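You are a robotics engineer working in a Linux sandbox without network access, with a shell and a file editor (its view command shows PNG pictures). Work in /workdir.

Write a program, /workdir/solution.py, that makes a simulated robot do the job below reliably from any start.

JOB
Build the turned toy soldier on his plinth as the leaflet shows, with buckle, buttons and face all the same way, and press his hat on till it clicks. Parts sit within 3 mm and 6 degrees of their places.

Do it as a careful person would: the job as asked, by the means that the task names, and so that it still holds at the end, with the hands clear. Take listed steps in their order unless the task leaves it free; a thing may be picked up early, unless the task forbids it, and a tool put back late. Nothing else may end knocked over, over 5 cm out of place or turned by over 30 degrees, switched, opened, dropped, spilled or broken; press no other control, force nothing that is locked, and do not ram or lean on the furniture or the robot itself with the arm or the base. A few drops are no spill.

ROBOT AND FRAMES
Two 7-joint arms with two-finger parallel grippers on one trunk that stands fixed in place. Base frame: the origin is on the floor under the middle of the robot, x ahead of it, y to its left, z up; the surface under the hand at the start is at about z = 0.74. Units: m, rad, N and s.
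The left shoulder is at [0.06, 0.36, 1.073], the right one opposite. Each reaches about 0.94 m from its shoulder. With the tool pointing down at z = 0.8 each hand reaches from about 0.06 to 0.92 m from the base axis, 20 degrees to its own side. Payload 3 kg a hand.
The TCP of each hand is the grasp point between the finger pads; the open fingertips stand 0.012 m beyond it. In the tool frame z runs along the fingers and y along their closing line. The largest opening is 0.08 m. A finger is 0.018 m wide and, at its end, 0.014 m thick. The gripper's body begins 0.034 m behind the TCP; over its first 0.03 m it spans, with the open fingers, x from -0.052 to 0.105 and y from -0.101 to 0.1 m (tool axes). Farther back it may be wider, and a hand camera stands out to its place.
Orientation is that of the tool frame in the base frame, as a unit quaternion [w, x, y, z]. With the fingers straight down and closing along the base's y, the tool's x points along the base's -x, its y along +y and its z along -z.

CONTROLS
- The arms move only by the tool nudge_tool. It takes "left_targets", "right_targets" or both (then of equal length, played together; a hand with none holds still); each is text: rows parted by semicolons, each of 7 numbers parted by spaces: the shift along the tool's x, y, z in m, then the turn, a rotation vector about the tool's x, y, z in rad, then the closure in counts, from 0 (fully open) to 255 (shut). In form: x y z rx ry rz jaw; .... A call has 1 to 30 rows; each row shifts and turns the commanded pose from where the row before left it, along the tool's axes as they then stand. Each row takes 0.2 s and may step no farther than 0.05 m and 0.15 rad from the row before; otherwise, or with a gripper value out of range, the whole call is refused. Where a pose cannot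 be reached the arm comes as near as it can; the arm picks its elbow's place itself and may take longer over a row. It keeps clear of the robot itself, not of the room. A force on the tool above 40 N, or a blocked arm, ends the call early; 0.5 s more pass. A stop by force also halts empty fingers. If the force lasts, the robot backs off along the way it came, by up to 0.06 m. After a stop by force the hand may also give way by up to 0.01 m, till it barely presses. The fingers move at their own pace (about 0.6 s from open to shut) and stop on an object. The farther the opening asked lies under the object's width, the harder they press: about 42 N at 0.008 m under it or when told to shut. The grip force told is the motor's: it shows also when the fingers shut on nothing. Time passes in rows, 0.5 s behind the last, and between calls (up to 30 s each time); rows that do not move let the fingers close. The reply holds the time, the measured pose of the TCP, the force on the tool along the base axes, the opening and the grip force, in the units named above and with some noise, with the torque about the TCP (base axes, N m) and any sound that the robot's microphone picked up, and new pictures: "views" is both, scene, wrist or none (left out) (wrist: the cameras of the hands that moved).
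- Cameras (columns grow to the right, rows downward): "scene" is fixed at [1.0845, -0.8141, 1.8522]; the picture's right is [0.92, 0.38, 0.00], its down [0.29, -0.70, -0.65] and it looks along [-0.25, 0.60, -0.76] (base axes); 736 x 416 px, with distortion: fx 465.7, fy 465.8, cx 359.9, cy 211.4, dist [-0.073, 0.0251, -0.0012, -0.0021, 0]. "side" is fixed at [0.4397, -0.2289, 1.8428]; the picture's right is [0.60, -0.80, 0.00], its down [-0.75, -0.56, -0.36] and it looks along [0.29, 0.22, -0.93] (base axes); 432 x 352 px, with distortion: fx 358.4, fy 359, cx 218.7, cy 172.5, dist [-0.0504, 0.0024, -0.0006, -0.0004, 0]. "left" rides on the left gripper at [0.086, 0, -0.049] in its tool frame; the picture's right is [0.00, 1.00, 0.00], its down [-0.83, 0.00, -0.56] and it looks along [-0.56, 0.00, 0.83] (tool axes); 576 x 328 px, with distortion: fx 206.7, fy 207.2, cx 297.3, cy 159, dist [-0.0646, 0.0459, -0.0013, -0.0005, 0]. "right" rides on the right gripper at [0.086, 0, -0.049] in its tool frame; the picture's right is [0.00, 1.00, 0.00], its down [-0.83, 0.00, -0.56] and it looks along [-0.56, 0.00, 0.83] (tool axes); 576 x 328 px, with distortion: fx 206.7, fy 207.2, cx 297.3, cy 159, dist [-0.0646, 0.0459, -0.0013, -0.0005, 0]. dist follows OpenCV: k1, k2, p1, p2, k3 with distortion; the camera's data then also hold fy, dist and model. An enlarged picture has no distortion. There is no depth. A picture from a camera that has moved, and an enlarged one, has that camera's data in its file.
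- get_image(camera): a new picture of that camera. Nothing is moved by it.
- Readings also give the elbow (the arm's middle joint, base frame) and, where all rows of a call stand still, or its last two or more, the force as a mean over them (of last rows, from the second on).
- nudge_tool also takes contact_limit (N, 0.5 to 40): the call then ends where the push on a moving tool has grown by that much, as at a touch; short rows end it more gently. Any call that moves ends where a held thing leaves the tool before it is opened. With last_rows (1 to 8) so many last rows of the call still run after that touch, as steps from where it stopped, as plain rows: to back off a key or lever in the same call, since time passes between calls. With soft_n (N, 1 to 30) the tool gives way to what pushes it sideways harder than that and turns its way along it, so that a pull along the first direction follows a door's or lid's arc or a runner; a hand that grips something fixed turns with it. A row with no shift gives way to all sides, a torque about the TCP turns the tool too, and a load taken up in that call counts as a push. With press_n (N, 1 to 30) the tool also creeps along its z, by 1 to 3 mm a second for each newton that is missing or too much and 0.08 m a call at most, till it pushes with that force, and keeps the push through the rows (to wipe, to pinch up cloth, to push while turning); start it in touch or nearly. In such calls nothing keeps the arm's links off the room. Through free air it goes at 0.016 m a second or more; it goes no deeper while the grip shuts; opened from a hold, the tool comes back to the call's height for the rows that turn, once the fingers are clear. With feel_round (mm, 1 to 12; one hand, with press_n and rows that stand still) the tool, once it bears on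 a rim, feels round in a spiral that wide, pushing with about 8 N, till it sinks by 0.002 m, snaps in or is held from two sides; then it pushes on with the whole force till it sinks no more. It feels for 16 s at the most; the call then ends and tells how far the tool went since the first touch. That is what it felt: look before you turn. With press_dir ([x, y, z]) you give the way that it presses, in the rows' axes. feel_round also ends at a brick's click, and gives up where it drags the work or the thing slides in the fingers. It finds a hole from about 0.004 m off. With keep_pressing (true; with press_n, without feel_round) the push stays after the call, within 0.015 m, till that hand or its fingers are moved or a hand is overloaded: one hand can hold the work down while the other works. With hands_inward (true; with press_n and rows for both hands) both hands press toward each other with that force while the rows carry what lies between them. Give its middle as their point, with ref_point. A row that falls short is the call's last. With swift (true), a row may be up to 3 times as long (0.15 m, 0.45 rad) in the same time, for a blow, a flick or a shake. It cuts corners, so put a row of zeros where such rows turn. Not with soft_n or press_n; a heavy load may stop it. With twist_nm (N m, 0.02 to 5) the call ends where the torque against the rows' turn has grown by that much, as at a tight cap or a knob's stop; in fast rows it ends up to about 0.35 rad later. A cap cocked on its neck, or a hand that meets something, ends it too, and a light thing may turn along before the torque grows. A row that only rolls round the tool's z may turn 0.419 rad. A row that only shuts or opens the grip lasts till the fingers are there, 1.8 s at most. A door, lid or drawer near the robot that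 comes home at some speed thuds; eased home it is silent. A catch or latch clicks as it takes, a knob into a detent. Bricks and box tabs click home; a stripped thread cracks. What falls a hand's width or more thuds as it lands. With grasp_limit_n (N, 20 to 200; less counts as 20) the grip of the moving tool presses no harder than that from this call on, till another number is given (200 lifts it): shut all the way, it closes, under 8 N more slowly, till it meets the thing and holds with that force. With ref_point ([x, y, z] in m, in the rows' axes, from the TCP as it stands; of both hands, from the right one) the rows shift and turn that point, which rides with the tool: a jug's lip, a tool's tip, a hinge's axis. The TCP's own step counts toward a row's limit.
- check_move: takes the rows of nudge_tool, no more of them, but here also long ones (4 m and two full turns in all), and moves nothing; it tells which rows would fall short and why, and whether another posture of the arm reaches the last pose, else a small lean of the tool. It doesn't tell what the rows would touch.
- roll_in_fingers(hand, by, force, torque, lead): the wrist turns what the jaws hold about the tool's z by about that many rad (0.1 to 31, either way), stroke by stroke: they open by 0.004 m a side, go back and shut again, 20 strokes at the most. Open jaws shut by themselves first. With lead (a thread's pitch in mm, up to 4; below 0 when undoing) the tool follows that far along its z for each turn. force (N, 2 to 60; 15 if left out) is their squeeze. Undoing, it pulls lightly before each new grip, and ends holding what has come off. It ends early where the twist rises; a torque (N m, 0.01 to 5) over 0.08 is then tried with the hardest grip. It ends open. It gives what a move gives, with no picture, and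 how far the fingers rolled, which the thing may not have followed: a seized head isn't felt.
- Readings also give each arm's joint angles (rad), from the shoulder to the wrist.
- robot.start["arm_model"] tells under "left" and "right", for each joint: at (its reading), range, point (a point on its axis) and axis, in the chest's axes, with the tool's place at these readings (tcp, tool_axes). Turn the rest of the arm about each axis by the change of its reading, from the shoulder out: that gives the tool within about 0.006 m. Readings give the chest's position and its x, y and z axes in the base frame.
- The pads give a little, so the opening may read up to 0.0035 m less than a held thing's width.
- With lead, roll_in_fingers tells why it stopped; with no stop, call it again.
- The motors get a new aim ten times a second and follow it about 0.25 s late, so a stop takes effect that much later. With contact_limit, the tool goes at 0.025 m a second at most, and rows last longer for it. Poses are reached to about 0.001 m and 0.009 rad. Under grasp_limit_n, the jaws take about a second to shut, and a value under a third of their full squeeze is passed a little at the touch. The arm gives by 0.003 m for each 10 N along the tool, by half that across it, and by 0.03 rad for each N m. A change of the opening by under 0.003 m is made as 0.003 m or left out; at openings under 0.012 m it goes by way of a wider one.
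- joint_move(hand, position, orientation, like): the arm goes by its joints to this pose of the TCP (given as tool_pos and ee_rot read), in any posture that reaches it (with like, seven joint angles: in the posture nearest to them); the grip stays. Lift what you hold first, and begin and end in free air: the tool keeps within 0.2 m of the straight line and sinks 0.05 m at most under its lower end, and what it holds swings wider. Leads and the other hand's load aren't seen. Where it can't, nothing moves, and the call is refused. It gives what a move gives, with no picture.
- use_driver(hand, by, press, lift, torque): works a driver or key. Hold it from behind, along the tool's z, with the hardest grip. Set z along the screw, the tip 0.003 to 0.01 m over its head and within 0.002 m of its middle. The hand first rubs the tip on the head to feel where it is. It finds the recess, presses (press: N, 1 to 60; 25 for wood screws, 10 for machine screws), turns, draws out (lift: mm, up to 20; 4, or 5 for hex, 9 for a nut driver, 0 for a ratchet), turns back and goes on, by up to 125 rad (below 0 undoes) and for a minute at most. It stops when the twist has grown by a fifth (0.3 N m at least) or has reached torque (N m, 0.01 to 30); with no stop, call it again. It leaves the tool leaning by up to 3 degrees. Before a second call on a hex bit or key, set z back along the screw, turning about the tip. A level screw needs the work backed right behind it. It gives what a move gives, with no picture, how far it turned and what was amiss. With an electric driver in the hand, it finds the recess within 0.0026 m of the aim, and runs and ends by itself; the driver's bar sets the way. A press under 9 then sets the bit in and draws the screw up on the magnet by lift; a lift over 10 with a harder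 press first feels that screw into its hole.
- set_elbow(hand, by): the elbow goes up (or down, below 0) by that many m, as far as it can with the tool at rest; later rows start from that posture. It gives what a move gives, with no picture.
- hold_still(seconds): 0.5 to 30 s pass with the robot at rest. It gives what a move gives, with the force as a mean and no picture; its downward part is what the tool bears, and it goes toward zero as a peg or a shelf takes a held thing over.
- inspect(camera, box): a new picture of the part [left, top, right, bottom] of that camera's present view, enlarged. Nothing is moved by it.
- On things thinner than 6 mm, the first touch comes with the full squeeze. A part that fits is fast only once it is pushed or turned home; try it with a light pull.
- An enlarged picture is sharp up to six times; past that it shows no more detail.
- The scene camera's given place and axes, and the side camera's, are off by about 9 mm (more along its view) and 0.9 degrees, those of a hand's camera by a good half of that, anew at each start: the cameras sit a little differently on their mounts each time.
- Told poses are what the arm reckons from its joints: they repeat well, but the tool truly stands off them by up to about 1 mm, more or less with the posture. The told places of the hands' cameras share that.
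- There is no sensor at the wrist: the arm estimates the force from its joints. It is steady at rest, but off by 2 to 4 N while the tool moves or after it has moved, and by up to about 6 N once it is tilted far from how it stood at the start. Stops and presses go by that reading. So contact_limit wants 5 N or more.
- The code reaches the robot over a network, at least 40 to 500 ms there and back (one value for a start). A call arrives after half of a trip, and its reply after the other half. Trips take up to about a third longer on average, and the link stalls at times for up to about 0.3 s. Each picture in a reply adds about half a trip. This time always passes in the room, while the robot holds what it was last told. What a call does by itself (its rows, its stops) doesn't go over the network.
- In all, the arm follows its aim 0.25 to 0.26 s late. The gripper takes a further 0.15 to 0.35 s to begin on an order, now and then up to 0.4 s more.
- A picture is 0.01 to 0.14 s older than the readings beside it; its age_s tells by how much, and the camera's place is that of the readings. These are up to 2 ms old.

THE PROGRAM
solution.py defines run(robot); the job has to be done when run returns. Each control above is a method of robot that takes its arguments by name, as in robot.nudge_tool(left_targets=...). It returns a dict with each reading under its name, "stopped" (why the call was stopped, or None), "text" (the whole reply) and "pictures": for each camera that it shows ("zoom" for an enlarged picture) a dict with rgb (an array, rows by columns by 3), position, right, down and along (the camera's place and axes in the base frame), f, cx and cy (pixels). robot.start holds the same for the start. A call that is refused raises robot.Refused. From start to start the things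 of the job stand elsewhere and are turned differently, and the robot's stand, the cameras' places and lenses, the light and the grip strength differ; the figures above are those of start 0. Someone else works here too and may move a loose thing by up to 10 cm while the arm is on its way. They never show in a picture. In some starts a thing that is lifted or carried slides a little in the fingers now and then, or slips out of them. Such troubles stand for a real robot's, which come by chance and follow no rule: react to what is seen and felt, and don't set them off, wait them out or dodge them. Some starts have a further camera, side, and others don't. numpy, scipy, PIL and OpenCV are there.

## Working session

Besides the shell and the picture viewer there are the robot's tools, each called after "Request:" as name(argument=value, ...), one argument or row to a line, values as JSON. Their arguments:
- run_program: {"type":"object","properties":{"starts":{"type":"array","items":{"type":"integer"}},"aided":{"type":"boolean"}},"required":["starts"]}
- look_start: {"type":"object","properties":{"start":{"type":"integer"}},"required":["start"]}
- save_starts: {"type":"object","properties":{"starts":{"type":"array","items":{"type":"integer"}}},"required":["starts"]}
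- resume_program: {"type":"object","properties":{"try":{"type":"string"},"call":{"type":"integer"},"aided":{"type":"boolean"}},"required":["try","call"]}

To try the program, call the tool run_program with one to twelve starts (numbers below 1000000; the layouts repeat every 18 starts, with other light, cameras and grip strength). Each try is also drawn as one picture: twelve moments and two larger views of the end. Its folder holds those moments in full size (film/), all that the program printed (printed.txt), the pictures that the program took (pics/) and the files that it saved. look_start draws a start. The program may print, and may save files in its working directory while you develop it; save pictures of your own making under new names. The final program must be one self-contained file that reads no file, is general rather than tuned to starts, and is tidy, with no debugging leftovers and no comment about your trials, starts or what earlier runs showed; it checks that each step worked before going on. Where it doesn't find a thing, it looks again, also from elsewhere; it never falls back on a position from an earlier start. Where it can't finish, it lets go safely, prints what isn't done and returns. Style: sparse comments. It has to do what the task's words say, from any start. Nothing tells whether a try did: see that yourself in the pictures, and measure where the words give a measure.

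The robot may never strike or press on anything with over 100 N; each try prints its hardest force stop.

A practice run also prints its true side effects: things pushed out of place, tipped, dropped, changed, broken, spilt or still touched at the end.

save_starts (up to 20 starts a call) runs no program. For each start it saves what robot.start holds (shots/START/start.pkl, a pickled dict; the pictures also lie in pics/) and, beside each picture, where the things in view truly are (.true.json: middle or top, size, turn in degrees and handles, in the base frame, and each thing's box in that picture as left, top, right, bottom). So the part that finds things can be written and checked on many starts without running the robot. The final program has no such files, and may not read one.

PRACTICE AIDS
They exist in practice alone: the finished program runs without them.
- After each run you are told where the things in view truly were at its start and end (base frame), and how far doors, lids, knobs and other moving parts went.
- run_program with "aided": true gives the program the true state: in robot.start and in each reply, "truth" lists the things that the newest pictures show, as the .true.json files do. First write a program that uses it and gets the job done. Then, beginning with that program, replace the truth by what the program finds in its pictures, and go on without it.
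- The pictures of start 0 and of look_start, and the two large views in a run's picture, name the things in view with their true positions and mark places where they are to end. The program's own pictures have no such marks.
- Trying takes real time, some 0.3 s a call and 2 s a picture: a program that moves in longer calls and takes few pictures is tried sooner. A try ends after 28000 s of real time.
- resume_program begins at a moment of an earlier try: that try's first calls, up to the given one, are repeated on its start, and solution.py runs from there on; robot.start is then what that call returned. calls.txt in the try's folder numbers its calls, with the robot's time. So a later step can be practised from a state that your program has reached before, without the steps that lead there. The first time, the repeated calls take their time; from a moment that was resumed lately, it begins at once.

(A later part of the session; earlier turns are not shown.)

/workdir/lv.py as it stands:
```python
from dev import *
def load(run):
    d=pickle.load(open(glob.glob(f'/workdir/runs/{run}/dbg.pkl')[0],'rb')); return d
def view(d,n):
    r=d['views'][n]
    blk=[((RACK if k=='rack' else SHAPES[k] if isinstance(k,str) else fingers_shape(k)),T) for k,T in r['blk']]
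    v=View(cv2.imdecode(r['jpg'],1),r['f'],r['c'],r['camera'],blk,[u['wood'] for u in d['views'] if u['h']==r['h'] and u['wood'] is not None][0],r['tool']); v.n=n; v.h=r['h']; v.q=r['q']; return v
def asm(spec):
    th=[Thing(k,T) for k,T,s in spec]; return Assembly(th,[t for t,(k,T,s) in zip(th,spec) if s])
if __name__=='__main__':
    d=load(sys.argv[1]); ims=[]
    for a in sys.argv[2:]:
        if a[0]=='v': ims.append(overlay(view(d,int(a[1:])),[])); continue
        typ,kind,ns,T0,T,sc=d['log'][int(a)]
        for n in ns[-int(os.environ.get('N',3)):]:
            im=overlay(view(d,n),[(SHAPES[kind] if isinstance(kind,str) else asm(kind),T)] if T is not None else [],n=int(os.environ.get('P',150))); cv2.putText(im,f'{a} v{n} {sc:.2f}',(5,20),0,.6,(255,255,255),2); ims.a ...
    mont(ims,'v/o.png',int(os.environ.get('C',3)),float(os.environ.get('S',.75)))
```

Request:
run_program(
  starts=[102,103,104,105,106,107,100,101,108,109],
)

```text
start 102: the program ran to its end; ended at 1541 s after 904 calls; force stops 0; side effects: none; picture: runs/032_start102/film.png
truly, at the start (base frame, m): dowelled plinth middle [0.637, 0.05, 0.787], turned 178.0 degrees; boot middle [0.77, 0.279, 0.762], turned 28.0 degrees; trouser leg middle [0.823, 0.504, 0.757], turned 168.0 degrees; boot middle [0.74, 0.424, 0.762], turned 109.0 degrees; trouser leg middle [0.719, 0.338, 0.766], turned -70.0 degrees; coat skirt middle [0.612, 0.316, 0.765], turned -85.0 degrees; belt middle [0.613, 0.504, 0.744], turned -91.0 degrees; buttoned chest middle [0.867, 0.223, 0.774], turned -169.0 degrees; shoulder yoke middle [0.73, 0.519, 0.751], turned -41.0 degrees; arm middle [0.918, -0.326, 0.749], turned -24.0 degrees; arm middle [0.89, -0.239, 0.754], turned 46.0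 degrees; painted head middle [0.626, -0.124, 0.774], turned -139.0 degrees; hat brim middle [0.665, -0.293, 0.759], turned -90.0 degrees; plume middle [0.841, -0.328, 0.768], turned -120.0 degrees; tall hat middle [0.771, -0.365, 0.757], turned -157.0 degrees; soldier body board middle [0.762, 0.341, 0.744], turned -92.0 degrees
truly, at the end (base frame, m): dowelled plinth middle [0.638, 0.05, 0.787], turned 178.0 degrees; boot middle [0.652, 0.049, 0.775], turned -176.0 degrees; trouser leg middle [0.625, 0.051, 0.805], turned -92.0 degrees; boot middle [0.625, 0.051, 0.775], turned -10.0 degrees; trouser leg middle [0.652, 0.049, 0.805], turned -86.0 degrees; coat skirt middle [0.639, 0.05, 0.841], turned -2.0 degrees; belt middle [0.639, 0.05, 0.844], turned -2.0 degrees; buttoned chest middle [0.639, 0.05, 0.874], turned -2.0 degrees; shoulder yoke middle [0.639, 0.05, 0.902], turned -3.0 degrees; arm middle [0.675, 0.048, 0.876], turned -166.0 degrees; arm middle [0.602, 0.052, 0.876], turned 25.0 degrees; painted head middle [0.639, 0.05, 0.925], turned -1.0 degrees; hat brim middle [0.639, 0.05, 0.936], turned -76.0 degrees; plume middle [0.639, 0.05, 0.98], turned -79.0 degrees; tall hat middle [0.639, 0.05, 0.956], turned -117.0 degrees
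Looking again: no clear way for the right arm
done 14 clock 1541 real 1843 cpu 268 views 219

start 103: the program ran to its end; ended at 1456 s after 945 calls; force stops 0; side effects: none; picture: runs/032_start103/film.png
truly, at the start (base frame, m): dowelled plinth middle [0.743, -0.012, 0.787], turned 180.0 degrees; boot middle [0.654, 0.134, 0.762], turned -139.0 degrees; trouser leg middle [0.714, 0.405, 0.751], turned -179.0 degrees; boot middle [0.767, 0.404, 0.753], turned 12.0 degrees; trouser leg middle [0.647, 0.228, 0.766], turned 149.0 degrees; coat skirt middle [0.576, 0.216, 0.759], turned 86.0 degrees; belt middle [0.629, 0.396, 0.75], turned -121.0 degrees; buttoned chest middle [0.799, 0.194, 0.774], turned -132.0 degrees; shoulder yoke middle [0.865, 0.303, 0.76], turned -16.0 degrees; arm middle [0.917, -0.27, 0.749], turned 76.0 degrees; arm middle [0.867, -0.156, 0.749], turned 87.0 degrees; painted head middle [0.568, -0.2, 0.765], turned 83.0 degrees; hat brim middle [0.665, -0.393, 0.759], turned -90.0 degrees; plume middle [0.669, -0.322, 0.768], turned 33.0 degrees; tall hat middle [0.759, -0.416, 0.766], turned 143.0 degrees; soldier head board middle [0.74, -0.308, 0.758], turned -90.0 degrees
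truly, at the end (base frame, m): dowelled plinth middle [0.744, -0.012, 0.787], turned -180.0 degrees; boot middle [0.73, -0.012, 0.775], turned 114.0 degrees; trouser leg middle [0.757, -0.012, 0.805], turned -159.0 degrees; boot middle [0.757, -0.012, 0.775], turned 27.0 degrees; trouser leg middle [0.73, -0.012, 0.805], turned 77.0 degrees; coat skirt middle [0.744, -0.012, 0.841], turned -1.0 degrees; belt middle [0.743, -0.013, 0.844], turned 179.0 degrees; buttoned chest middle [0.744, -0.012, 0.874], turned 178.0 degrees; shoulder yoke middle [0.744, -0.012, 0.902], turned -4.0 degrees; arm middle [0.708, -0.01, 0.876], turned 151.0 degrees; arm middle [0.781, -0.014, 0.876], turned 160.0 degrees; painted head middle [0.744, -0.012, 0.925], turned 180.0 degrees; hat brim middle [0.744, -0.012, 0.936], turned -51.0 degrees; plume middle [0.744, -0.012, 0.98], turned 28.0 degrees; tall hat middle [0.744, -0.012, 0.956], turned 143.0 degrees
Looking again: the leg does not sit in the fingers as it should
done 14 clock 1456 real 1841 cpu 267 views 230

start 104: the program ran to its end; ended at 1318 s after 854 calls; force stops 0; side effects: none; picture: runs/032_start104/film.png
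truly, at the start (base frame, m): dowelled plinth middle [0.703, 0.0, 0.787], turned -109.0 degrees; boot middle [0.612, 0.113, 0.753], turned 117.0 degrees; trouser leg middle [0.66, 0.363, 0.766], turned -84.0 degrees; boot middle [0.632, 0.286, 0.762], turned 171.0 degrees; trouser leg middle [0.726, 0.392, 0.766], turned -116.0 degrees; coat skirt middle [0.73, 0.131, 0.765], turned 112.0 degrees; belt middle [0.699, 0.264, 0.753], turned 33.0 degrees; buttoned chest middle [0.867, 0.188, 0.774], turned -80.0 degrees; shoulder yoke middle [0.858, 0.291, 0.76], turned 30.0 degrees; arm middle [0.844, -0.193, 0.757], turned 80.0 degrees; arm middle [0.923, -0.423, 0.752], turned 75.0 degrees; painted head middle [0.57, -0.163, 0.765], turned 152.0 degrees; hat brim middle [0.675, -0.393, 0.759], turned -94.0 degrees; plume middle [0.757, -0.368, 0.768], turned -131.0 degrees; tall hat middle [0.7, -0.322, 0.766], turned 168.0 degrees; soldier body board middle [0.752, 0.272, 0.744], turned -94.0 degrees
truly, at the end (base frame, m): dowelled plinth middle [0.701, -0.001, 0.787], turned -110.0 degrees; boot middle [0.696, -0.014, 0.775], turned 83.0 degrees; trouser leg middle [0.696, -0.014, 0.805], turned -93.0 degrees; boot middle [0.705, 0.012, 0.775], turned -158.0 degrees; trouser leg middle [0.706, 0.012, 0.805], turned -163.0 degrees; coat skirt middle [0.701, 0.0, 0.841], turned 70.0 degrees; belt middle [0.701, 0.0, 0.844], turned -110.0 degrees; buttoned chest middle [0.702, 0.0, 0.874], turned -110.0 degrees; shoulder yoke middle [0.702, 0.0, 0.902], turned 69.0 degrees; arm middle [0.715, 0.033, 0.876], turned 53.0 degrees; arm middle [0.689, -0.035, 0.876], turned -124.0 degrees; painted head middle [0.702, 0.0, 0.925], turned -112.0 degrees; hat brim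 middle [0.701, 0.0, 0.936], turned -86.0 degrees; plume middle [0.701, 0.0, 0.98], turned -122.0 degrees; tall hat middle [0.702, 0.0, 0.956], turned 175.0 degrees
done 14 clock 1318 real 1741 cpu 242 views 200

start 105: the program ran to its end; ended at 1382 s after 866 calls; force stops 0; side effects: none; picture: runs/032_start105/film.png
truly, at the start (base frame, m): dowelled plinth middle [0.719, 0.031, 0.787], turned 142.0 degrees; boot middle [0.712, 0.262, 0.762], turned 133.0 degrees; trouser leg middle [0.662, 0.447, 0.751], turned -173.0 degrees; boot middle [0.645, 0.281, 0.762], turned -61.0 degrees; trouser leg middle [0.792, 0.285, 0.766], turned -143.0 degrees; coat skirt middle [0.753, 0.183, 0.768], turned 74.0 degrees; belt middle [0.74, 0.378, 0.753], turned 94.0 degrees; buttoned chest middle [0.838, 0.184, 0.774], turned 98.0 degrees; shoulder yoke middle [0.616, 0.421, 0.76], turned 87.0 degrees; arm middle [0.885, -0.352, 0.758], turned 173.0 degrees; arm middle [0.8, -0.173, 0.758], turned 97.0 degrees; painted head middle [0.567, -0.116, 0.765], turned 45.0 degrees; hat brim middle [0.681, -0.362, 0.759], turned -92.0 degrees; plume middle [0.808, -0.363, 0.768], turned 107.0 degrees; tall hat middle [0.754, -0.395, 0.766], turned -175.0 degrees; soldier body board middle [0.747, 0.294, 0.744], turned -89.0 degrees
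truly, at the end (base frame, m): dowelled plinth middle [0.718, 0.029, 0.787], turned 142.0 degrees; boot middle [0.728, 0.02, 0.775], turned -126.0 degrees; trouser leg middle [0.707, 0.037, 0.805], turned 22.0 degrees; boot middle [0.708, 0.037, 0.775], turned -168.0 degrees; trouser leg middle [0.728, 0.02, 0.805], turned 149.0 degrees; coat skirt middle [0.718, 0.029, 0.841], turned -38.0 degrees; belt middle [0.717, 0.028, 0.844], turned -38.0 degrees; buttoned chest middle [0.718, 0.028, 0.874], turned -38.0 degrees; shoulder yoke middle [0.717, 0.028, 0.902], turned 142.0 degrees; arm middle [0.689, 0.05, 0.876], turned 42.0 degrees; arm middle [0.746, 0.006, 0.876], turned -152.0 degrees; painted head middle [0.717, 0.028, 0.925], turned -38.0 degrees; hat brim middle [0.716, 0.029, 0.936], turned -99.0 degrees; plume middle [0.717, 0.029, 0.98], turned 158.0 degrees; tall hat middle [0.717, 0.028, 0.956], turned -57.0 degrees
Looking again: the boot is not where it was
Looking again: the part has slipped out of the fingers
done 14 clock 1382 real 1852 cpu 273 views 226

start 106: the program ran to its end; ended at 1119 s after 759 calls; force stops 0; side effects: ts belt on the floor; picture: runs/032_start106/film.png
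truly, at the start (base frame, m): dowelled plinth middle [0.722, -0.023, 0.787], turned 171.0 degrees; boot middle [0.601, 0.12, 0.753], turned -23.0 degrees; trouser leg middle [0.615, 0.348, 0.766], turned 119.0 degrees; boot middle [0.617, 0.306, 0.762], turned 176.0 degrees; trouser leg middle [0.791, 0.318, 0.766], turned -77.0 degrees; coat skirt middle [0.695, 0.202, 0.768], turned -146.0 degrees; belt middle [0.728, 0.403, 0.749], turned 132.0 degrees; buttoned chest middle [0.835, 0.11, 0.771], turned -129.0 degrees; shoulder yoke middle [0.859, 0.385, 0.759], turned -104.0 degrees; arm middle [0.894, -0.169, 0.754], turned -175.0 degrees; arm middle [0.898, -0.358, 0.753], turned -128.0 degrees; painted head middle [0.575, -0.325, 0.765], turned -2.0 degrees; hat brim middle [0.672, -0.388, 0.759], turned -93.0 degrees; plume middle [0.842, -0.432, 0.768], turned -23.0 degrees; tall hat middle [0.836, -0.345, 0.766], turned 151.0 degrees; soldier body board middle [0.728, 0.256, 0.744], turned -92.0 degrees
truly, at the end (base frame, m): dowelled plinth middle [0.721, -0.023, 0.787], turned 171.0 degrees; boot middle [0.734, -0.026, 0.775], turned 10.0 degrees; trouser leg middle [0.708, -0.021, 0.805], turned 35.0 degrees; boot middle [0.708, -0.021, 0.775], turned 42.0 degrees; trouser leg middle [0.734, -0.026, 0.805], turned -84.0 degrees; coat skirt middle [0.721, -0.023, 0.841], turned 170.0 degrees; belt middle [0.167, -0.588, 0.004], turned 119.0 degrees; buttoned chest middle [0.835, 0.11, 0.771], turned -129.0 degrees; shoulder yoke middle [0.859, 0.385, 0.759], turned -104.0 degrees; arm middle [0.894, -0.169, 0.754], turned -175.0 degrees; arm middle [0.898, -0.358, 0.753], turned -128.0 degrees; painted head middle [0.575, -0.325, 0.765], turned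 -2.0 degrees; hat brim middle [0.672, -0.388, 0.759], turned -93.0 degrees; plume middle [0.842, -0.432, 0.768], turned -23.0 degrees; tall hat middle [0.836, -0.345, 0.766], turned 151.0 degrees
Looking again: the part has slipped out of the fingers
Looking again: no belt is to be seen
Looking again: no belt is to be seen
Looking again: no belt is to be seen
Looking again: no belt is to be seen
Looking again: no belt is to be seen
Looking again: no belt is to be seen
Looking again: no belt is to be seen
Looking again: no belt is to be seen
Looking again: no belt is to be seen
Looking again: no belt is to be seen
Looking again: no belt is to be seen
Looking again: no belt is to be seen
Looking again: no belt is to be seen
Not built in: belt, chest, yoke, arm, arm, head, brim, hat, plume
done 5 clock 1119 real 1652 cpu 304 views 294

start 107: the program ran to its end; ended at 1147 s after 803 calls; force stops 0; side effects: none; picture: runs/032_start107/film.png
truly, at the start (base frame, m): dowelled plinth middle [0.715, 0.008, 0.787], turned 101.0 degrees; boot middle [0.579, 0.307, 0.753], turned 98.0 degrees; trouser leg middle [0.842, 0.505, 0.757], turned -32.0 degrees; boot middle [0.72, 0.445, 0.762], turned -128.0 degrees; trouser leg middle [0.828, 0.416, 0.766], turned -92.0 degrees; coat skirt middle [0.741, 0.294, 0.768], turned 55.0 degrees; belt middle [0.645, 0.498, 0.749], turned -152.0 degrees; buttoned chest middle [0.83, 0.246, 0.774], turned -141.0 degrees; shoulder yoke middle [0.861, 0.364, 0.76], turned 5.0 degrees; arm middle [0.809, -0.168, 0.758], turned -31.0 degrees; arm middle [0.819, -0.109, 0.758], turned -78.0 degrees; painted head middle [0.577, -0.328, 0.765], turned -128.0 degrees; hat brim middle [0.682, -0.321, 0.759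], turned -88.0 degrees; plume middle [0.721, -0.256, 0.768], turned 166.0 degrees; tall hat middle [0.791, -0.356, 0.766], turned -117.0 degrees; soldier head board middle [0.754, -0.234, 0.758], turned -88.0 degrees
truly, at the end (base frame, m): dowelled plinth middle [0.715, 0.008, 0.787], turned 101.0 degrees; boot middle [0.717, -0.005, 0.775], turned 14.0 degrees; trouser leg middle [0.712, 0.022, 0.805], turned -135.0 degrees; boot middle [0.712, 0.022, 0.775], turned -102.0 degrees; trouser leg middle [0.717, -0.005, 0.805], turned -167.0 degrees; coat skirt middle [0.715, 0.008, 0.841], turned 101.0 degrees; belt middle [0.715, 0.008, 0.844], turned -79.0 degrees; buttoned chest middle [0.715, 0.008, 0.874], turned -79.0 degrees; shoulder yoke middle [0.716, 0.008, 0.902], turned -78.0 degrees; arm middle [0.708, 0.044, 0.876], turned 26.0 degrees; arm middle [0.723, -0.028, 0.876], turned -174.0 degrees; painted head middle [0.715, 0.008, 0.925], turned -78.0 degrees; hat brim middle [0.715, 0.008, 0.936], turned -24.0 degrees; plume middle [0.715, 0.008, 0.98], turned -168.0 degrees; tall hat middle [0.715, 0.008, 0.956], turned -59.0 degrees
Looking again: the boot has moved
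Looking again: out of the left arm's reach
done 14 clock 1146 real 1641 cpu 236 views 206

start 100: the program ran to its end; ended at 1574 s after 853 calls; force stops 0; side effects: none; picture: runs/032_start100/film.png
truly, at the start (base frame, m): dowelled plinth middle [0.746, -0.128, 0.787], turned -30.0 degrees; boot middle [0.572, 0.048, 0.753], turned 124.0 degrees; trouser leg middle [0.618, 0.226, 0.766], turned 74.0 degrees; boot middle [0.798, 0.322, 0.753], turned -86.0 degrees; trouser leg middle [0.714, 0.303, 0.757], turned -109.0 degrees; coat skirt middle [0.651, 0.095, 0.768], turned 91.0 degrees; belt middle [0.713, 0.222, 0.753], turned -94.0 degrees; buttoned chest middle [0.881, 0.033, 0.772], turned 56.0 degrees; shoulder yoke middle [0.831, 0.177, 0.76], turned 72.0 degrees; arm middle [0.919, -0.393, 0.753], turned -82.0 degrees; arm middle [0.9, -0.5, 0.749], turned 178.0 degrees; painted head middle [0.58, -0.34, 0.765], turned -172.0 degrees; hat brim middle [0.674, -0.513, 0.759], turned -91.0 degrees; plume middle [0.702, -0.417, 0.768], turned -10.0 degrees; tall hat middle [0.747, -0.574, 0.763], turned 161.0 degrees; soldier body board middle [0.74, 0.153, 0.744], turned -90.0 degrees
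truly, at the end (base frame, m): dowelled plinth middle [0.745, -0.129, 0.787], turned -31.0 degrees; boot middle [0.757, -0.136, 0.775], turned -57.0 degrees; trouser leg middle [0.757, -0.136, 0.805], turned 53.0 degrees; boot middle [0.734, -0.122, 0.775], turned 148.0 degrees; trouser leg middle [0.734, -0.122, 0.805], turned -39.0 degrees; coat skirt middle [0.746, -0.129, 0.841], turned 150.0 degrees; belt middle [0.746, -0.128, 0.844], turned -30.0 degrees; buttoned chest middle [0.746, -0.128, 0.874], turned -30.0 degrees; shoulder yoke middle [0.746, -0.129, 0.902], turned 151.0 degrees; arm middle [0.778, -0.147, 0.876], turned -177.0 degrees; arm middle [0.714, -0.11, 0.876], turned -163.0 degrees; painted head middle [0.746, -0.129, 0.925], turned -29.0 degrees; hat brim middle [0.746, -0.129, 0.936], turned -36.0 degrees; plume middle [0.746, -0.129, 0.98], turned 22.0 degrees; tall hat middle [0.746, -0.129, 0.956], turned -166.0 degrees
Looking again: the arm has moved
done 14 clock 1574 real 1943 cpu 255 views 207

start 101: the program ran to its end; ended at 1195 s after 771 calls; force stops 0; side effects: none; picture: runs/032_start101/film.png
truly, at the start (base frame, m): dowelled plinth middle [0.674, -0.078, 0.787], turned -53.0 degrees; boot middle [0.576, 0.126, 0.751], turned -89.0 degrees; trouser leg middle [0.738, 0.34, 0.751], turned 171.0 degrees; boot middle [0.639, 0.371, 0.753], turned -163.0 degrees; trouser leg middle [0.67, 0.24, 0.766], turned 14.0 degrees; coat skirt middle [0.7, 0.098, 0.768], turned 108.0 degrees; belt middle [0.614, 0.252, 0.753], turned -92.0 degrees; buttoned chest middle [0.844, 0.132, 0.774], turned -105.0 degrees; shoulder yoke middle [0.858, 0.234, 0.76], turned -107.0 degrees; arm middle [0.794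, -0.217, 0.754], turned 20.0 degrees; arm middle [0.779, -0.299, 0.757], turned -93.0 degrees; painted head middle [0.584, -0.382, 0.77], turned -98.0 degrees; hat brim middle [0.665, -0.443, 0.759], turned -90.0 degrees; plume middle [0.768, -0.382, 0.768], turned -7.0 degrees; tall hat middle [0.694, -0.515, 0.757], turned -90.0 degrees; soldier body board middle [0.73, 0.193, 0.744], turned -93.0 degrees
truly, at the end (base frame, m): dowelled plinth middle [0.673, -0.079, 0.787], turned -53.0 degrees; boot middle [0.681, -0.089, 0.775], turned -45.0 degrees; trouser leg middle [0.665, -0.068, 0.805], turned 131.0 degrees; boot middle [0.665, -0.068, 0.775], turned -35.0 degrees; trouser leg middle [0.682, -0.089, 0.805], turned -47.0 degrees; coat skirt middle [0.673, -0.079, 0.841], turned 126.0 degrees; belt middle [0.674, -0.079, 0.844], turned -54.0 degrees; buttoned chest middle [0.674, -0.079, 0.874], turned -54.0 degrees; shoulder yoke middle [0.673, -0.079, 0.902], turned -54.0 degrees; arm middle [0.695, -0.109, 0.876], turned -142.0 degrees; arm middle [0.652, -0.049, 0.876], turned -176.0 degrees; painted head middle [0.673, -0.079, 0.925], turned -54.0 degrees; hat brim middle [0.673, -0.079, 0.936], turned -21.0 degrees; plume middle [0.673, -0.079, 0.98], turned -1.0 degrees; tall hat middle [0.673, -0.079, 0.956], turned -58.0 degrees
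done 14 clock 1195 real 1595 cpu 238 views 194

start 108: the program ran to its end; ended at 1537 s after 965 calls; force stops 0; side effects: none; picture: runs/032_start108/film.png
truly, at the start (base frame, m): dowelled plinth middle [0.694, 0.064, 0.787], turned 148.0 degrees; boot middle [0.618, 0.276, 0.762], turned -117.0 degrees; trouser leg middle [0.615, 0.342, 0.766], turned 70.0 degrees; boot middle [0.633, 0.473, 0.753], turned 121.0 degrees; trouser leg middle [0.82, 0.458, 0.751], turned 0.0 degrees; coat skirt middle [0.747, 0.203, 0.768], turned -88.0 degrees; belt middle [0.759, 0.39, 0.753], turned -120.0 degrees; buttoned chest middle [0.889, 0.418, 0.77], turned 75.0 degrees; shoulder yoke middle [0.734, 0.46, 0.751], turned -169.0 degrees; arm middle [0.895, -0.366, 0.749], turned 145.0 degrees; arm middle [0.795, -0.172, 0.758], turned -146.0 degrees; painted head middle [0.652, -0.212, 0.774], turned 152.0 degrees; hat brim middle [0.657, -0.343, 0.759], turned -93.0 degrees; plume middle [0.82, -0.3, 0.768], turned 102.0 degrees; tall hat middle [0.757, -0.383, 0.766], turned 172.0 degrees; soldier head board middle [0.736, -0.261, 0.758], turned -93.0 degrees
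truly, at the end (base frame, m): dowelled plinth middle [0.694, 0.066, 0.787], turned 144.0 degrees; boot middle [0.705, 0.058, 0.775], turned -172.0 degrees; trouser leg middle [0.705, 0.058, 0.805], turned 93.0 degrees; boot middle [0.683, 0.074, 0.775], turned -145.0 degrees; trouser leg middle [0.683, 0.073, 0.805], turned -176.0 degrees; coat skirt middle [0.694, 0.065, 0.841], turned -34.0 degrees; belt middle [0.694, 0.066, 0.844], turned -34.0 degrees; buttoned chest middle [0.694, 0.065, 0.874], turned -34.0 degrees; shoulder yoke middle [0.695, 0.065, 0.902], turned 146.0 degrees; arm middle [0.664, 0.085, 0.876], turned -139.0 degrees; arm middle [0.725, 0.044, 0.876], turned -162.0 degrees; painted head middle [0.695, 0.064, 0.925], turned -35.0 degrees; hat brim middle [0.695, 0.064, 0.936], turned -2.0 degrees; plume middle [0.695, 0.064, 0.98], turned -151.0 degrees; tall hat middle [0.695, 0.064, 0.956], turned -151.0 degrees
Looking again: the plinth is not where it was
done 14 clock 1537 real 1892 cpu 259 views 236

start 109: the program ran to its end; ended at 1436 s after 974 calls; force stops 0; side effects: none; picture: runs/032_start109/film.png
truly, at the start (base frame, m): dowelled plinth middle [0.744, -0.025, 0.787], turned -84.0 degrees; boot middle [0.582, 0.156, 0.762], turned -99.0 degrees; trouser leg middle [0.736, 0.334, 0.766], turned 140.0 degrees; boot middle [0.644, 0.244, 0.762], turned -95.0 degrees; trouser leg middle [0.671, 0.41, 0.751], turned 178.0 degrees; coat skirt middle [0.72, 0.191, 0.768], turned -83.0 degrees; belt middle [0.83, 0.404, 0.744], turned -110.0 degrees; buttoned chest middle [0.91, 0.269, 0.765], turned -32.0 degrees; shoulder yoke middle [0.743, 0.262, 0.76], turned 5.0 degrees; arm middle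 [0.92, -0.285, 0.748], turned -138.0 degrees; arm middle [0.942, -0.425, 0.748], turned -169.0 degrees; painted head middle [0.647, -0.251, 0.774], turned -57.0 degrees; hat brim middle [0.665, -0.393, 0.759], turned -90.0 degrees; plume middle [0.818, -0.466, 0.759], turned 93.0 degrees; tall hat middle [0.761, -0.429, 0.766], turned -41.0 degrees; soldier head board middle [0.74, -0.308, 0.758], turned -90.0 degrees
truly, at the end (base frame, m): dowelled plinth middle [0.743, -0.023, 0.787], turned -85.0 degrees; boot middle [0.744, -0.036, 0.775], turned -175.0 degrees; trouser leg middle [0.744, -0.037, 0.805], turned 144.0 degrees; boot middle [0.742, -0.01, 0.775], turned -3.0 degrees; trouser leg middle [0.742, -0.01, 0.805], turned -167.0 degrees; coat skirt middle [0.743, -0.023, 0.841], turned -85.0 degrees; belt middle [0.744, -0.023, 0.844], turned -85.0 degrees; buttoned chest middle [0.744, -0.023, 0.874], turned -85.0 degrees; shoulder yoke middle [0.744, -0.024, 0.902], turned 95.0 degrees; arm middle [0.741, 0.012, 0.876], turned 54.0 degrees; arm middle [0.748, -0.06, 0.876], turned -62.0 degrees; painted head middle [0.744, -0.024, 0.925], turned -85.0 degrees; hat brim middle [0.745, -0.024, 0.936], turned -28.0 degrees; plume middle [0.744, -0.024, 0.98], turned 100.0 degrees; tall hat middle [0.744, -0.024, 0.956], turned -35.0 degrees
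Looking again: the part has slipped out of the fingers
Looking again: the part has slipped out of the fingers
done 14 clock 1436 real 1836 cpu 289 views 236
```

```bash
cd /workdir; f=runs/032_start106/log.txt; n=$(grep -n "do_step belt" $f | head -1 | cut -d: -f1); sed -n "$n,+32p" $f | cut -c1-230; cat t16.py | head -30
```

```text
 438.7 do_step belt
 438.7 study belt
 443.2   pin 66 belt [79] 0.77 [727.9 404.1 749.6] tilt 11.4 yaw 131.9
 452.1   pin 67 belt [79, 80] 0.76 [728.  403.9 749.8] tilt 11.5 yaw 132.0
 460.1   pin 68 belt [79, 80, 81] 0.73 [728.  403.8 749.9] tilt 11.5 yaw 132.0
 460.1 PLAN left belt cost 0.67 rough False w 49 open 59 toolz [0.05, -0.03, -1.0] -> [0.06, -0.16, -0.98] end [720.9 -22.4 841.4]
 460.1 grasp belt
 467.6   open 59 -> 58.9
 477.6   measure 69 belt [82] 0.84 d [0.1 0.1 0.5] r [ 0.1 -0.2  0. ]
 477.6   measure 70 belt [82] 0.84 d [-0. -0.  0.] r [ 0. -0. -0.]
 479.7   glide {'step': 0.005, 'contact_limit': 9} tcp [726.9 406.8 776.1] miss d [-0.2  0.1 -0.4] r [0.  0.  0.1] F [0.8 1.4 2.4] w 58.9
 480.5   homed [-0.3  0.1 -0.3] F [0.9 1.3 2.5]
 482.1   glide {'step': 0.003, 'contact_limit': 7} tcp [727.6 406.2 762.6] miss d [-0.5  0.  -0.2] r [0.  0.  0.1] F [0.8 2.1 1.9] w 58.9
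 483.9   glide {'step': 0.0012, 'contact_limit': 7} tcp [728.4 406.4 756.9] miss d [-0.2  0.3  0.2] r [0.  0.  0.1] F [2.7 1.9 1.4] w 58.9
 485.0   measure 71 belt [82, 83] 0.84 d [-0.   0.  -0.3] r [ 0.1  0.  -0. ]
 485.0   measure 72 belt [83] 0.85 d [-0.1 -0.1 -0.1] r [-0.1  0.  -0. ]
 486.7   open 0 -> 48.0
 489.5 build_in belt
 490.6   held 73 belt [84] 0.91 d [0.2 0.  0. ] r [-0.  -0.   0.1]
 490.6   route 2 0.8s True [[730.0, 406.0, 788.0], [725.0, 148.0, 929.0], [722.0, -24.0, 890.0]]
 495.6 locate_guide belt
 498.1   TEXT heard: thud
 498.9   STOP left stopped in row 1 (left hand): the held thing left the tool; the commanded pose is now the 
 498.9   TEXT heard: thud
 498.9 TROUBLE the part has slipped out of the fingers
 498.9 regain
 498.9 free_hands
 501.2   open 59 -> 59.2
 501.2 survey
 501.2 scan
 524.4 find_plinth
 524.4 take_stock
 524.4   wall 0.6280000000000013 
import glob,re,numpy as np
for f in sorted(glob.glob('runs/0[12]*/log.txt')):
    t0=None; out=[]; kind='?'; last=''; n=0; tot=0
    for l in open(f):
        w=l.split()
        try: t=float(w[0])
        except: continue
        if len(w)<2: continue
        if w[1]=='grasp': kind=w[2]
        if w[1:3]==['open','0']: t0=t; n+=1
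        if w[1] in('build_in','locate_guide','start_on','push_home','set_down'): last=w[1]
        if w[1]=='let_go' and t0: tot+=t-t0
        if w[1]=='held':
            d=[float(x) for x in re.findall(r'-?\d+\.\d*',l.split(' d ')[1])]
            if np.linalg.norm(d[:3])>2 or np.linalg.norm(d[3:])>4: out.append(f'slide #{n} {kind} {t-t0:.0f}s {d[:3]} r{np.linalg.norm(d[3:]):.0f}')
        if 'left the tool' in l and 'STOP' in l: out.append(f'SLIP #{n} {kind} {t-t0:.0f}s {last}')
    if out: print(f[5:-8],f'n{n}',*out,sep=' | ')
```

```bash
cd /workdir; for p in "102 no clear way" "103 does not sit" "107 out of the left" "108 plinth is not"; do set -- $p; s=$1; shift; echo "=== $s"; grep -B9 -A2 "TROUBLE.*$*" runs/032_start$s/log.txt | cut -c1-210; done
```

```text
=== 102
1078.6   held 148 arm [151] 0.68 d [ 0.9  0.  -0.4] r [-4.8  0.4 -0.7]
1078.6   seat error arm 1.4 5.5 0.3
1078.6 let_go
1082.0   open 28 -> 27.7
1085.2 check_seat arm arm
1086.8   route 2 0.1s False [[544.0, 69.0, 901.0], [89.0, 4.0, 703.0], [577.0, 45.0, 963.0]]
1086.8 REFUSED it found no way there; nothing moved right [0.71, 0.79, 0.36, 1.93, -2.05, 1.81, -0.52] [0.75, 0.73, 0.65, 2.39, -0.97, 0.82, 0.45] [0.088, 0.003, 0.702]
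1089.1 REFUSED it found no way there; nothing moved right [0.74, 0.76, 0.5, 2.17, -1.51, 1.31, -0.03] [0.75, 0.73, 0.65, 2.39, -0.97, 0.82, 0.45] [0.088, 0.003, 0.702]
1089.1 REFUSED it found no way there; nothing moved right [0.74, 0.76, 0.5, 2.17, -1.51, 1.31, -0.03] [0.74, 0.74, 0.58, 2.28, -1.24, 1.07, 0.21] [0.207, 0.019, 0.706]
1089.1 TROUBLE no clear way for the right arm
1089.1 regain
1089.1 free_hands
=== 103
 357.3   measure 48 soldier [64, 65] 0.74 d [-0.5 -0.5 -1.2] r [-0.  -0.1  0.3]
 357.3   measure 49 soldier [64, 65] 0.79 d [ 0.4 -0.1 -0.4] r [-0.  -0.1  0.5]
 361.1   held 50 leg [66] 0.87 d [ 0.1 -0.1 -0.1] r [ 0.1 -0.2 -0. ]
 361.1 start_on leg
 363.2   homed [-0.4  0.2  0.3] F [-1.7  0.3 -0.1]
 365.6   glide {'step': 0.001, 'contact_limit': 6} tcp [748.9 -13.  848.2] miss d [-0.5  0.4  0.4] r [-0.2 -0.1  0.3] F [-1.6 -0.2  0. ] w 20.5
 365.6 push_home leg
 369.1   glide {'step': 0.002, 'contact_limit': 8} tcp [748.9 -12.7 820.6] miss d [-0.5  0.7 -0.6] r [-0.2 -0.1  0.3] F [-1.5  0.9  2.4] w 20.5
 370.3   held 51 leg [67] 0.00 d [0. 0. 0.] r [0. 0. 0.]
 370.3 TROUBLE the leg does not sit in the fingers as it should
 370.3 regain
 370.3 free_hands
=== 107
  91.1   route 2 0.2s False [[576.0, 303.0, 838.0], [599.0, 288.0, 840.0], [605.0, 285.0, 803.0]]
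  97.5   measure 2 boot [24] 0.01 d [ 0.4 -0.   0.1] r [ 0.  0. -0.]
  97.5   measure 3 boot [24] 0.01 d [ 0.3 -0.   0.1] r [ 0.   0.1 -0. ]
  97.5   measure 4 boot [24] 0.01 d [ 0. -0.  0.] r [ 0.  0. -0.]
  97.5 TROUBLE the boot has moved
  97.5 regain
  97.5 free_hands
  98.9 survey
  98.9 scan
 100.5 TROUBLE out of the left arm's reach
 100.5 regain
 100.5 free_hands
=== 108
1384.8   measure 216 plume [207, 208] 0.68 d [ 0.1  0.  -0.2] r [-0.1  0.  -0. ]
1384.8   measure 217 plume [208] 0.69 d [ 0.1 -0.2 -0. ] r [-0.   0.1 -0. ]
1386.5   open 0 -> 14.8
1389.6 build_in plume
1390.8   held 218 plume [209] 0.74 d [ 0.4 -0.1 -0.1] r [ 1.4 -0.2 -0.3]
1390.8   route 2 0.3s True [[820.0, -301.0, 807.0], [771.0, -154.0, 1032.0], [697.0, 66.0, 1019.0]]
1395.8 locate_guide plume
1402.2   measure 219 soldier [210, 211] 0.36 d [-4.4 -2.3 -1.6] r [-0.   0.  -0.8]
1402.2   measure 220 soldier [210, 211] 0.27 d [ 1.2  1.  -0.4] r [ 0.  -0.   0.2]
1402.2 TROUBLE the plinth is not where it was
1402.2 regain
1402.2 free_hands
```

```bash
cd /workdir; f=runs/032_start108/log.txt; grep "soldier\|FACE\|turn_hat\|do_step\|STOP\|TROUBLE\|press" $f | tail -42 | cut -c1-130; S=.55 C=4 python3 lv.py 032_start108 219 220 ; cp v/o.png v/o1.png; S=.55 C=4 python3 lv.py 032_start103 50 51; python3 -c "
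import cv2,numpy as np
a,b=cv2.imread('v/o1.png'),cv2.imread('v/o.png'); w=max(a.shape[1],b.shape[1]); cv2.imwrite('v/o.png',np.vstack([np.pad(x,((0,0),(0,w-x.shape[1]),(0,0))) for x in (a,b)]))"
```

```text
 776.0   measure 111 soldier [120, 121] 0.79 d [-0.4 -1.6  0.6] r [-0.   0.  -0.1]
 776.0 do_step yoke
 821.8   measure 120 soldier [127, 128] 0.61 d [-0.1  0.1 -0.7] r [-0.1  0.   0.1]
 821.8   measure 121 soldier [127, 128] 0.68 d [0.  0.  0.2] r [-0.  -0.1  0.2]
 844.9   measure 124 soldier [131, 132] 0.76 d [ 0.8 -0.4  0.2] r [-0.1  0.1 -0.3]
 844.9 do_step arm
 903.7   measure 133 soldier [140, 141] 0.67 d [-4.7 -0.6 -1.6] r [ 0.  0. -1.]
 903.7   measure 134 soldier [140, 141] 0.93 d [ 0.7 -0.9  0.1] r [0.1 0.2 0.5]
 926.9   measure 137 soldier [144, 145] 0.69 d [-1.5  1.  -0.2] r [0.  0.1 1.3]
 926.9 do_step arm
 973.6 do_step arm
1023.3   measure 152 soldier [155, 156] 0.90 d [ 0.9 -1.2  0. ] r [0.  0.  0.2]
1023.3   measure 153 soldier [155, 156] 0.94 d [-0.  0. -0.] r [0.  0.1 0. ]
1051.8   measure 156 soldier [159, 160] 0.70 d [0.5 0.6 0.2] r [0.1 0.1 0. ]
1051.8 do_step head
1127.6   measure 166 soldier [167, 168] 0.56 d [-0.7 -0.7 -0.1] r [-0.1  0.  -0.2]
1127.6   measure 167 soldier [167, 168] 0.93 d [0.  0.  0.1] r [-0.  0. -0.]
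1153.9   measure 170 soldier [171, 172] 0.67 d [0.6 0.9 0.1] r [0.  0.  0.5]
1159.7   measure 172 soldier [171, 173, 172, 174] 0.60 d [-0.1 -0.4  0.5] r [ 0.  -0.  -0.1]
1159.7 do_step brim
1208.1   measure 181 soldier [180, 181] 0.58 d [-0.5 -0.  -1. ] r [-0.1  0.1  0.1]
1208.1   measure 182 soldier [180, 181] 0.83 d [-0.   0.1  0.1] r [-0.  -0.  -2.2]
1232.2   measure 185 soldier [184, 185] 0.64 d [-0.1  0.5  0.5] r [0.  0.  1.3]
1232.2 do_step hat
1279.2   measure 194 soldier [191, 192] 0.62 d [ 0.1 -0.7 -0.4] r [-0.   0.   0.4]
1279.2   measure 195 soldier [191, 192] 0.79 d [-0.1  0.1  0.4] r [-0.  -0.  -0.6]
1289.9 press hat
1293.9   STOP right stopped in row 15 (right hand): the force on the tool changed by as much as was asked; the
1303.9   measure 198 soldier [195, 196] 0.60 d [-0.  -1.4 -0. ] r [ 0. -0. -1.]
1303.9 do_step plume
1316.9   measure 200 soldier [197, 198] 0.54 d [ 5.3  3.4 -0.1] r [-0.  -0.1  1.6]
1316.9   FACE -7.4
1316.9 turn_hat
1347.8   measure 208 soldier [201, 202] 0.56 d [-0.4 -1.2  0.7] r [ 0.  -0.1  0.7]
1347.8   FACE -1.4
1402.2   measure 219 soldier [210, 211] 0.36 d [-4.4 -2.3 -1.6] r [-0.   0.  -0.8]
1402.2   measure 220 soldier [210, 211] 0.27 d [ 1.2  1.  -0.4] r [ 0.  -0.   0.2]
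1402.2 TROUBLE the plinth is not where it was
1448.7 do_step plume
1505.7   measure 229 soldier [230, 231] 0.36 d [ 1.3  1.4 -1.1] r [ 0.   0.  -1.4]
1505.7   measure 230 soldier [230, 231] 0.74 d [ 0.5 -0.1  0. ] r [ 0.   0.1 -0.7]
1529.4   measure 233 soldier [234, 235] 0.44 d [-0.2  0.3  0.1] r [-0.   0.  -0.7]
```

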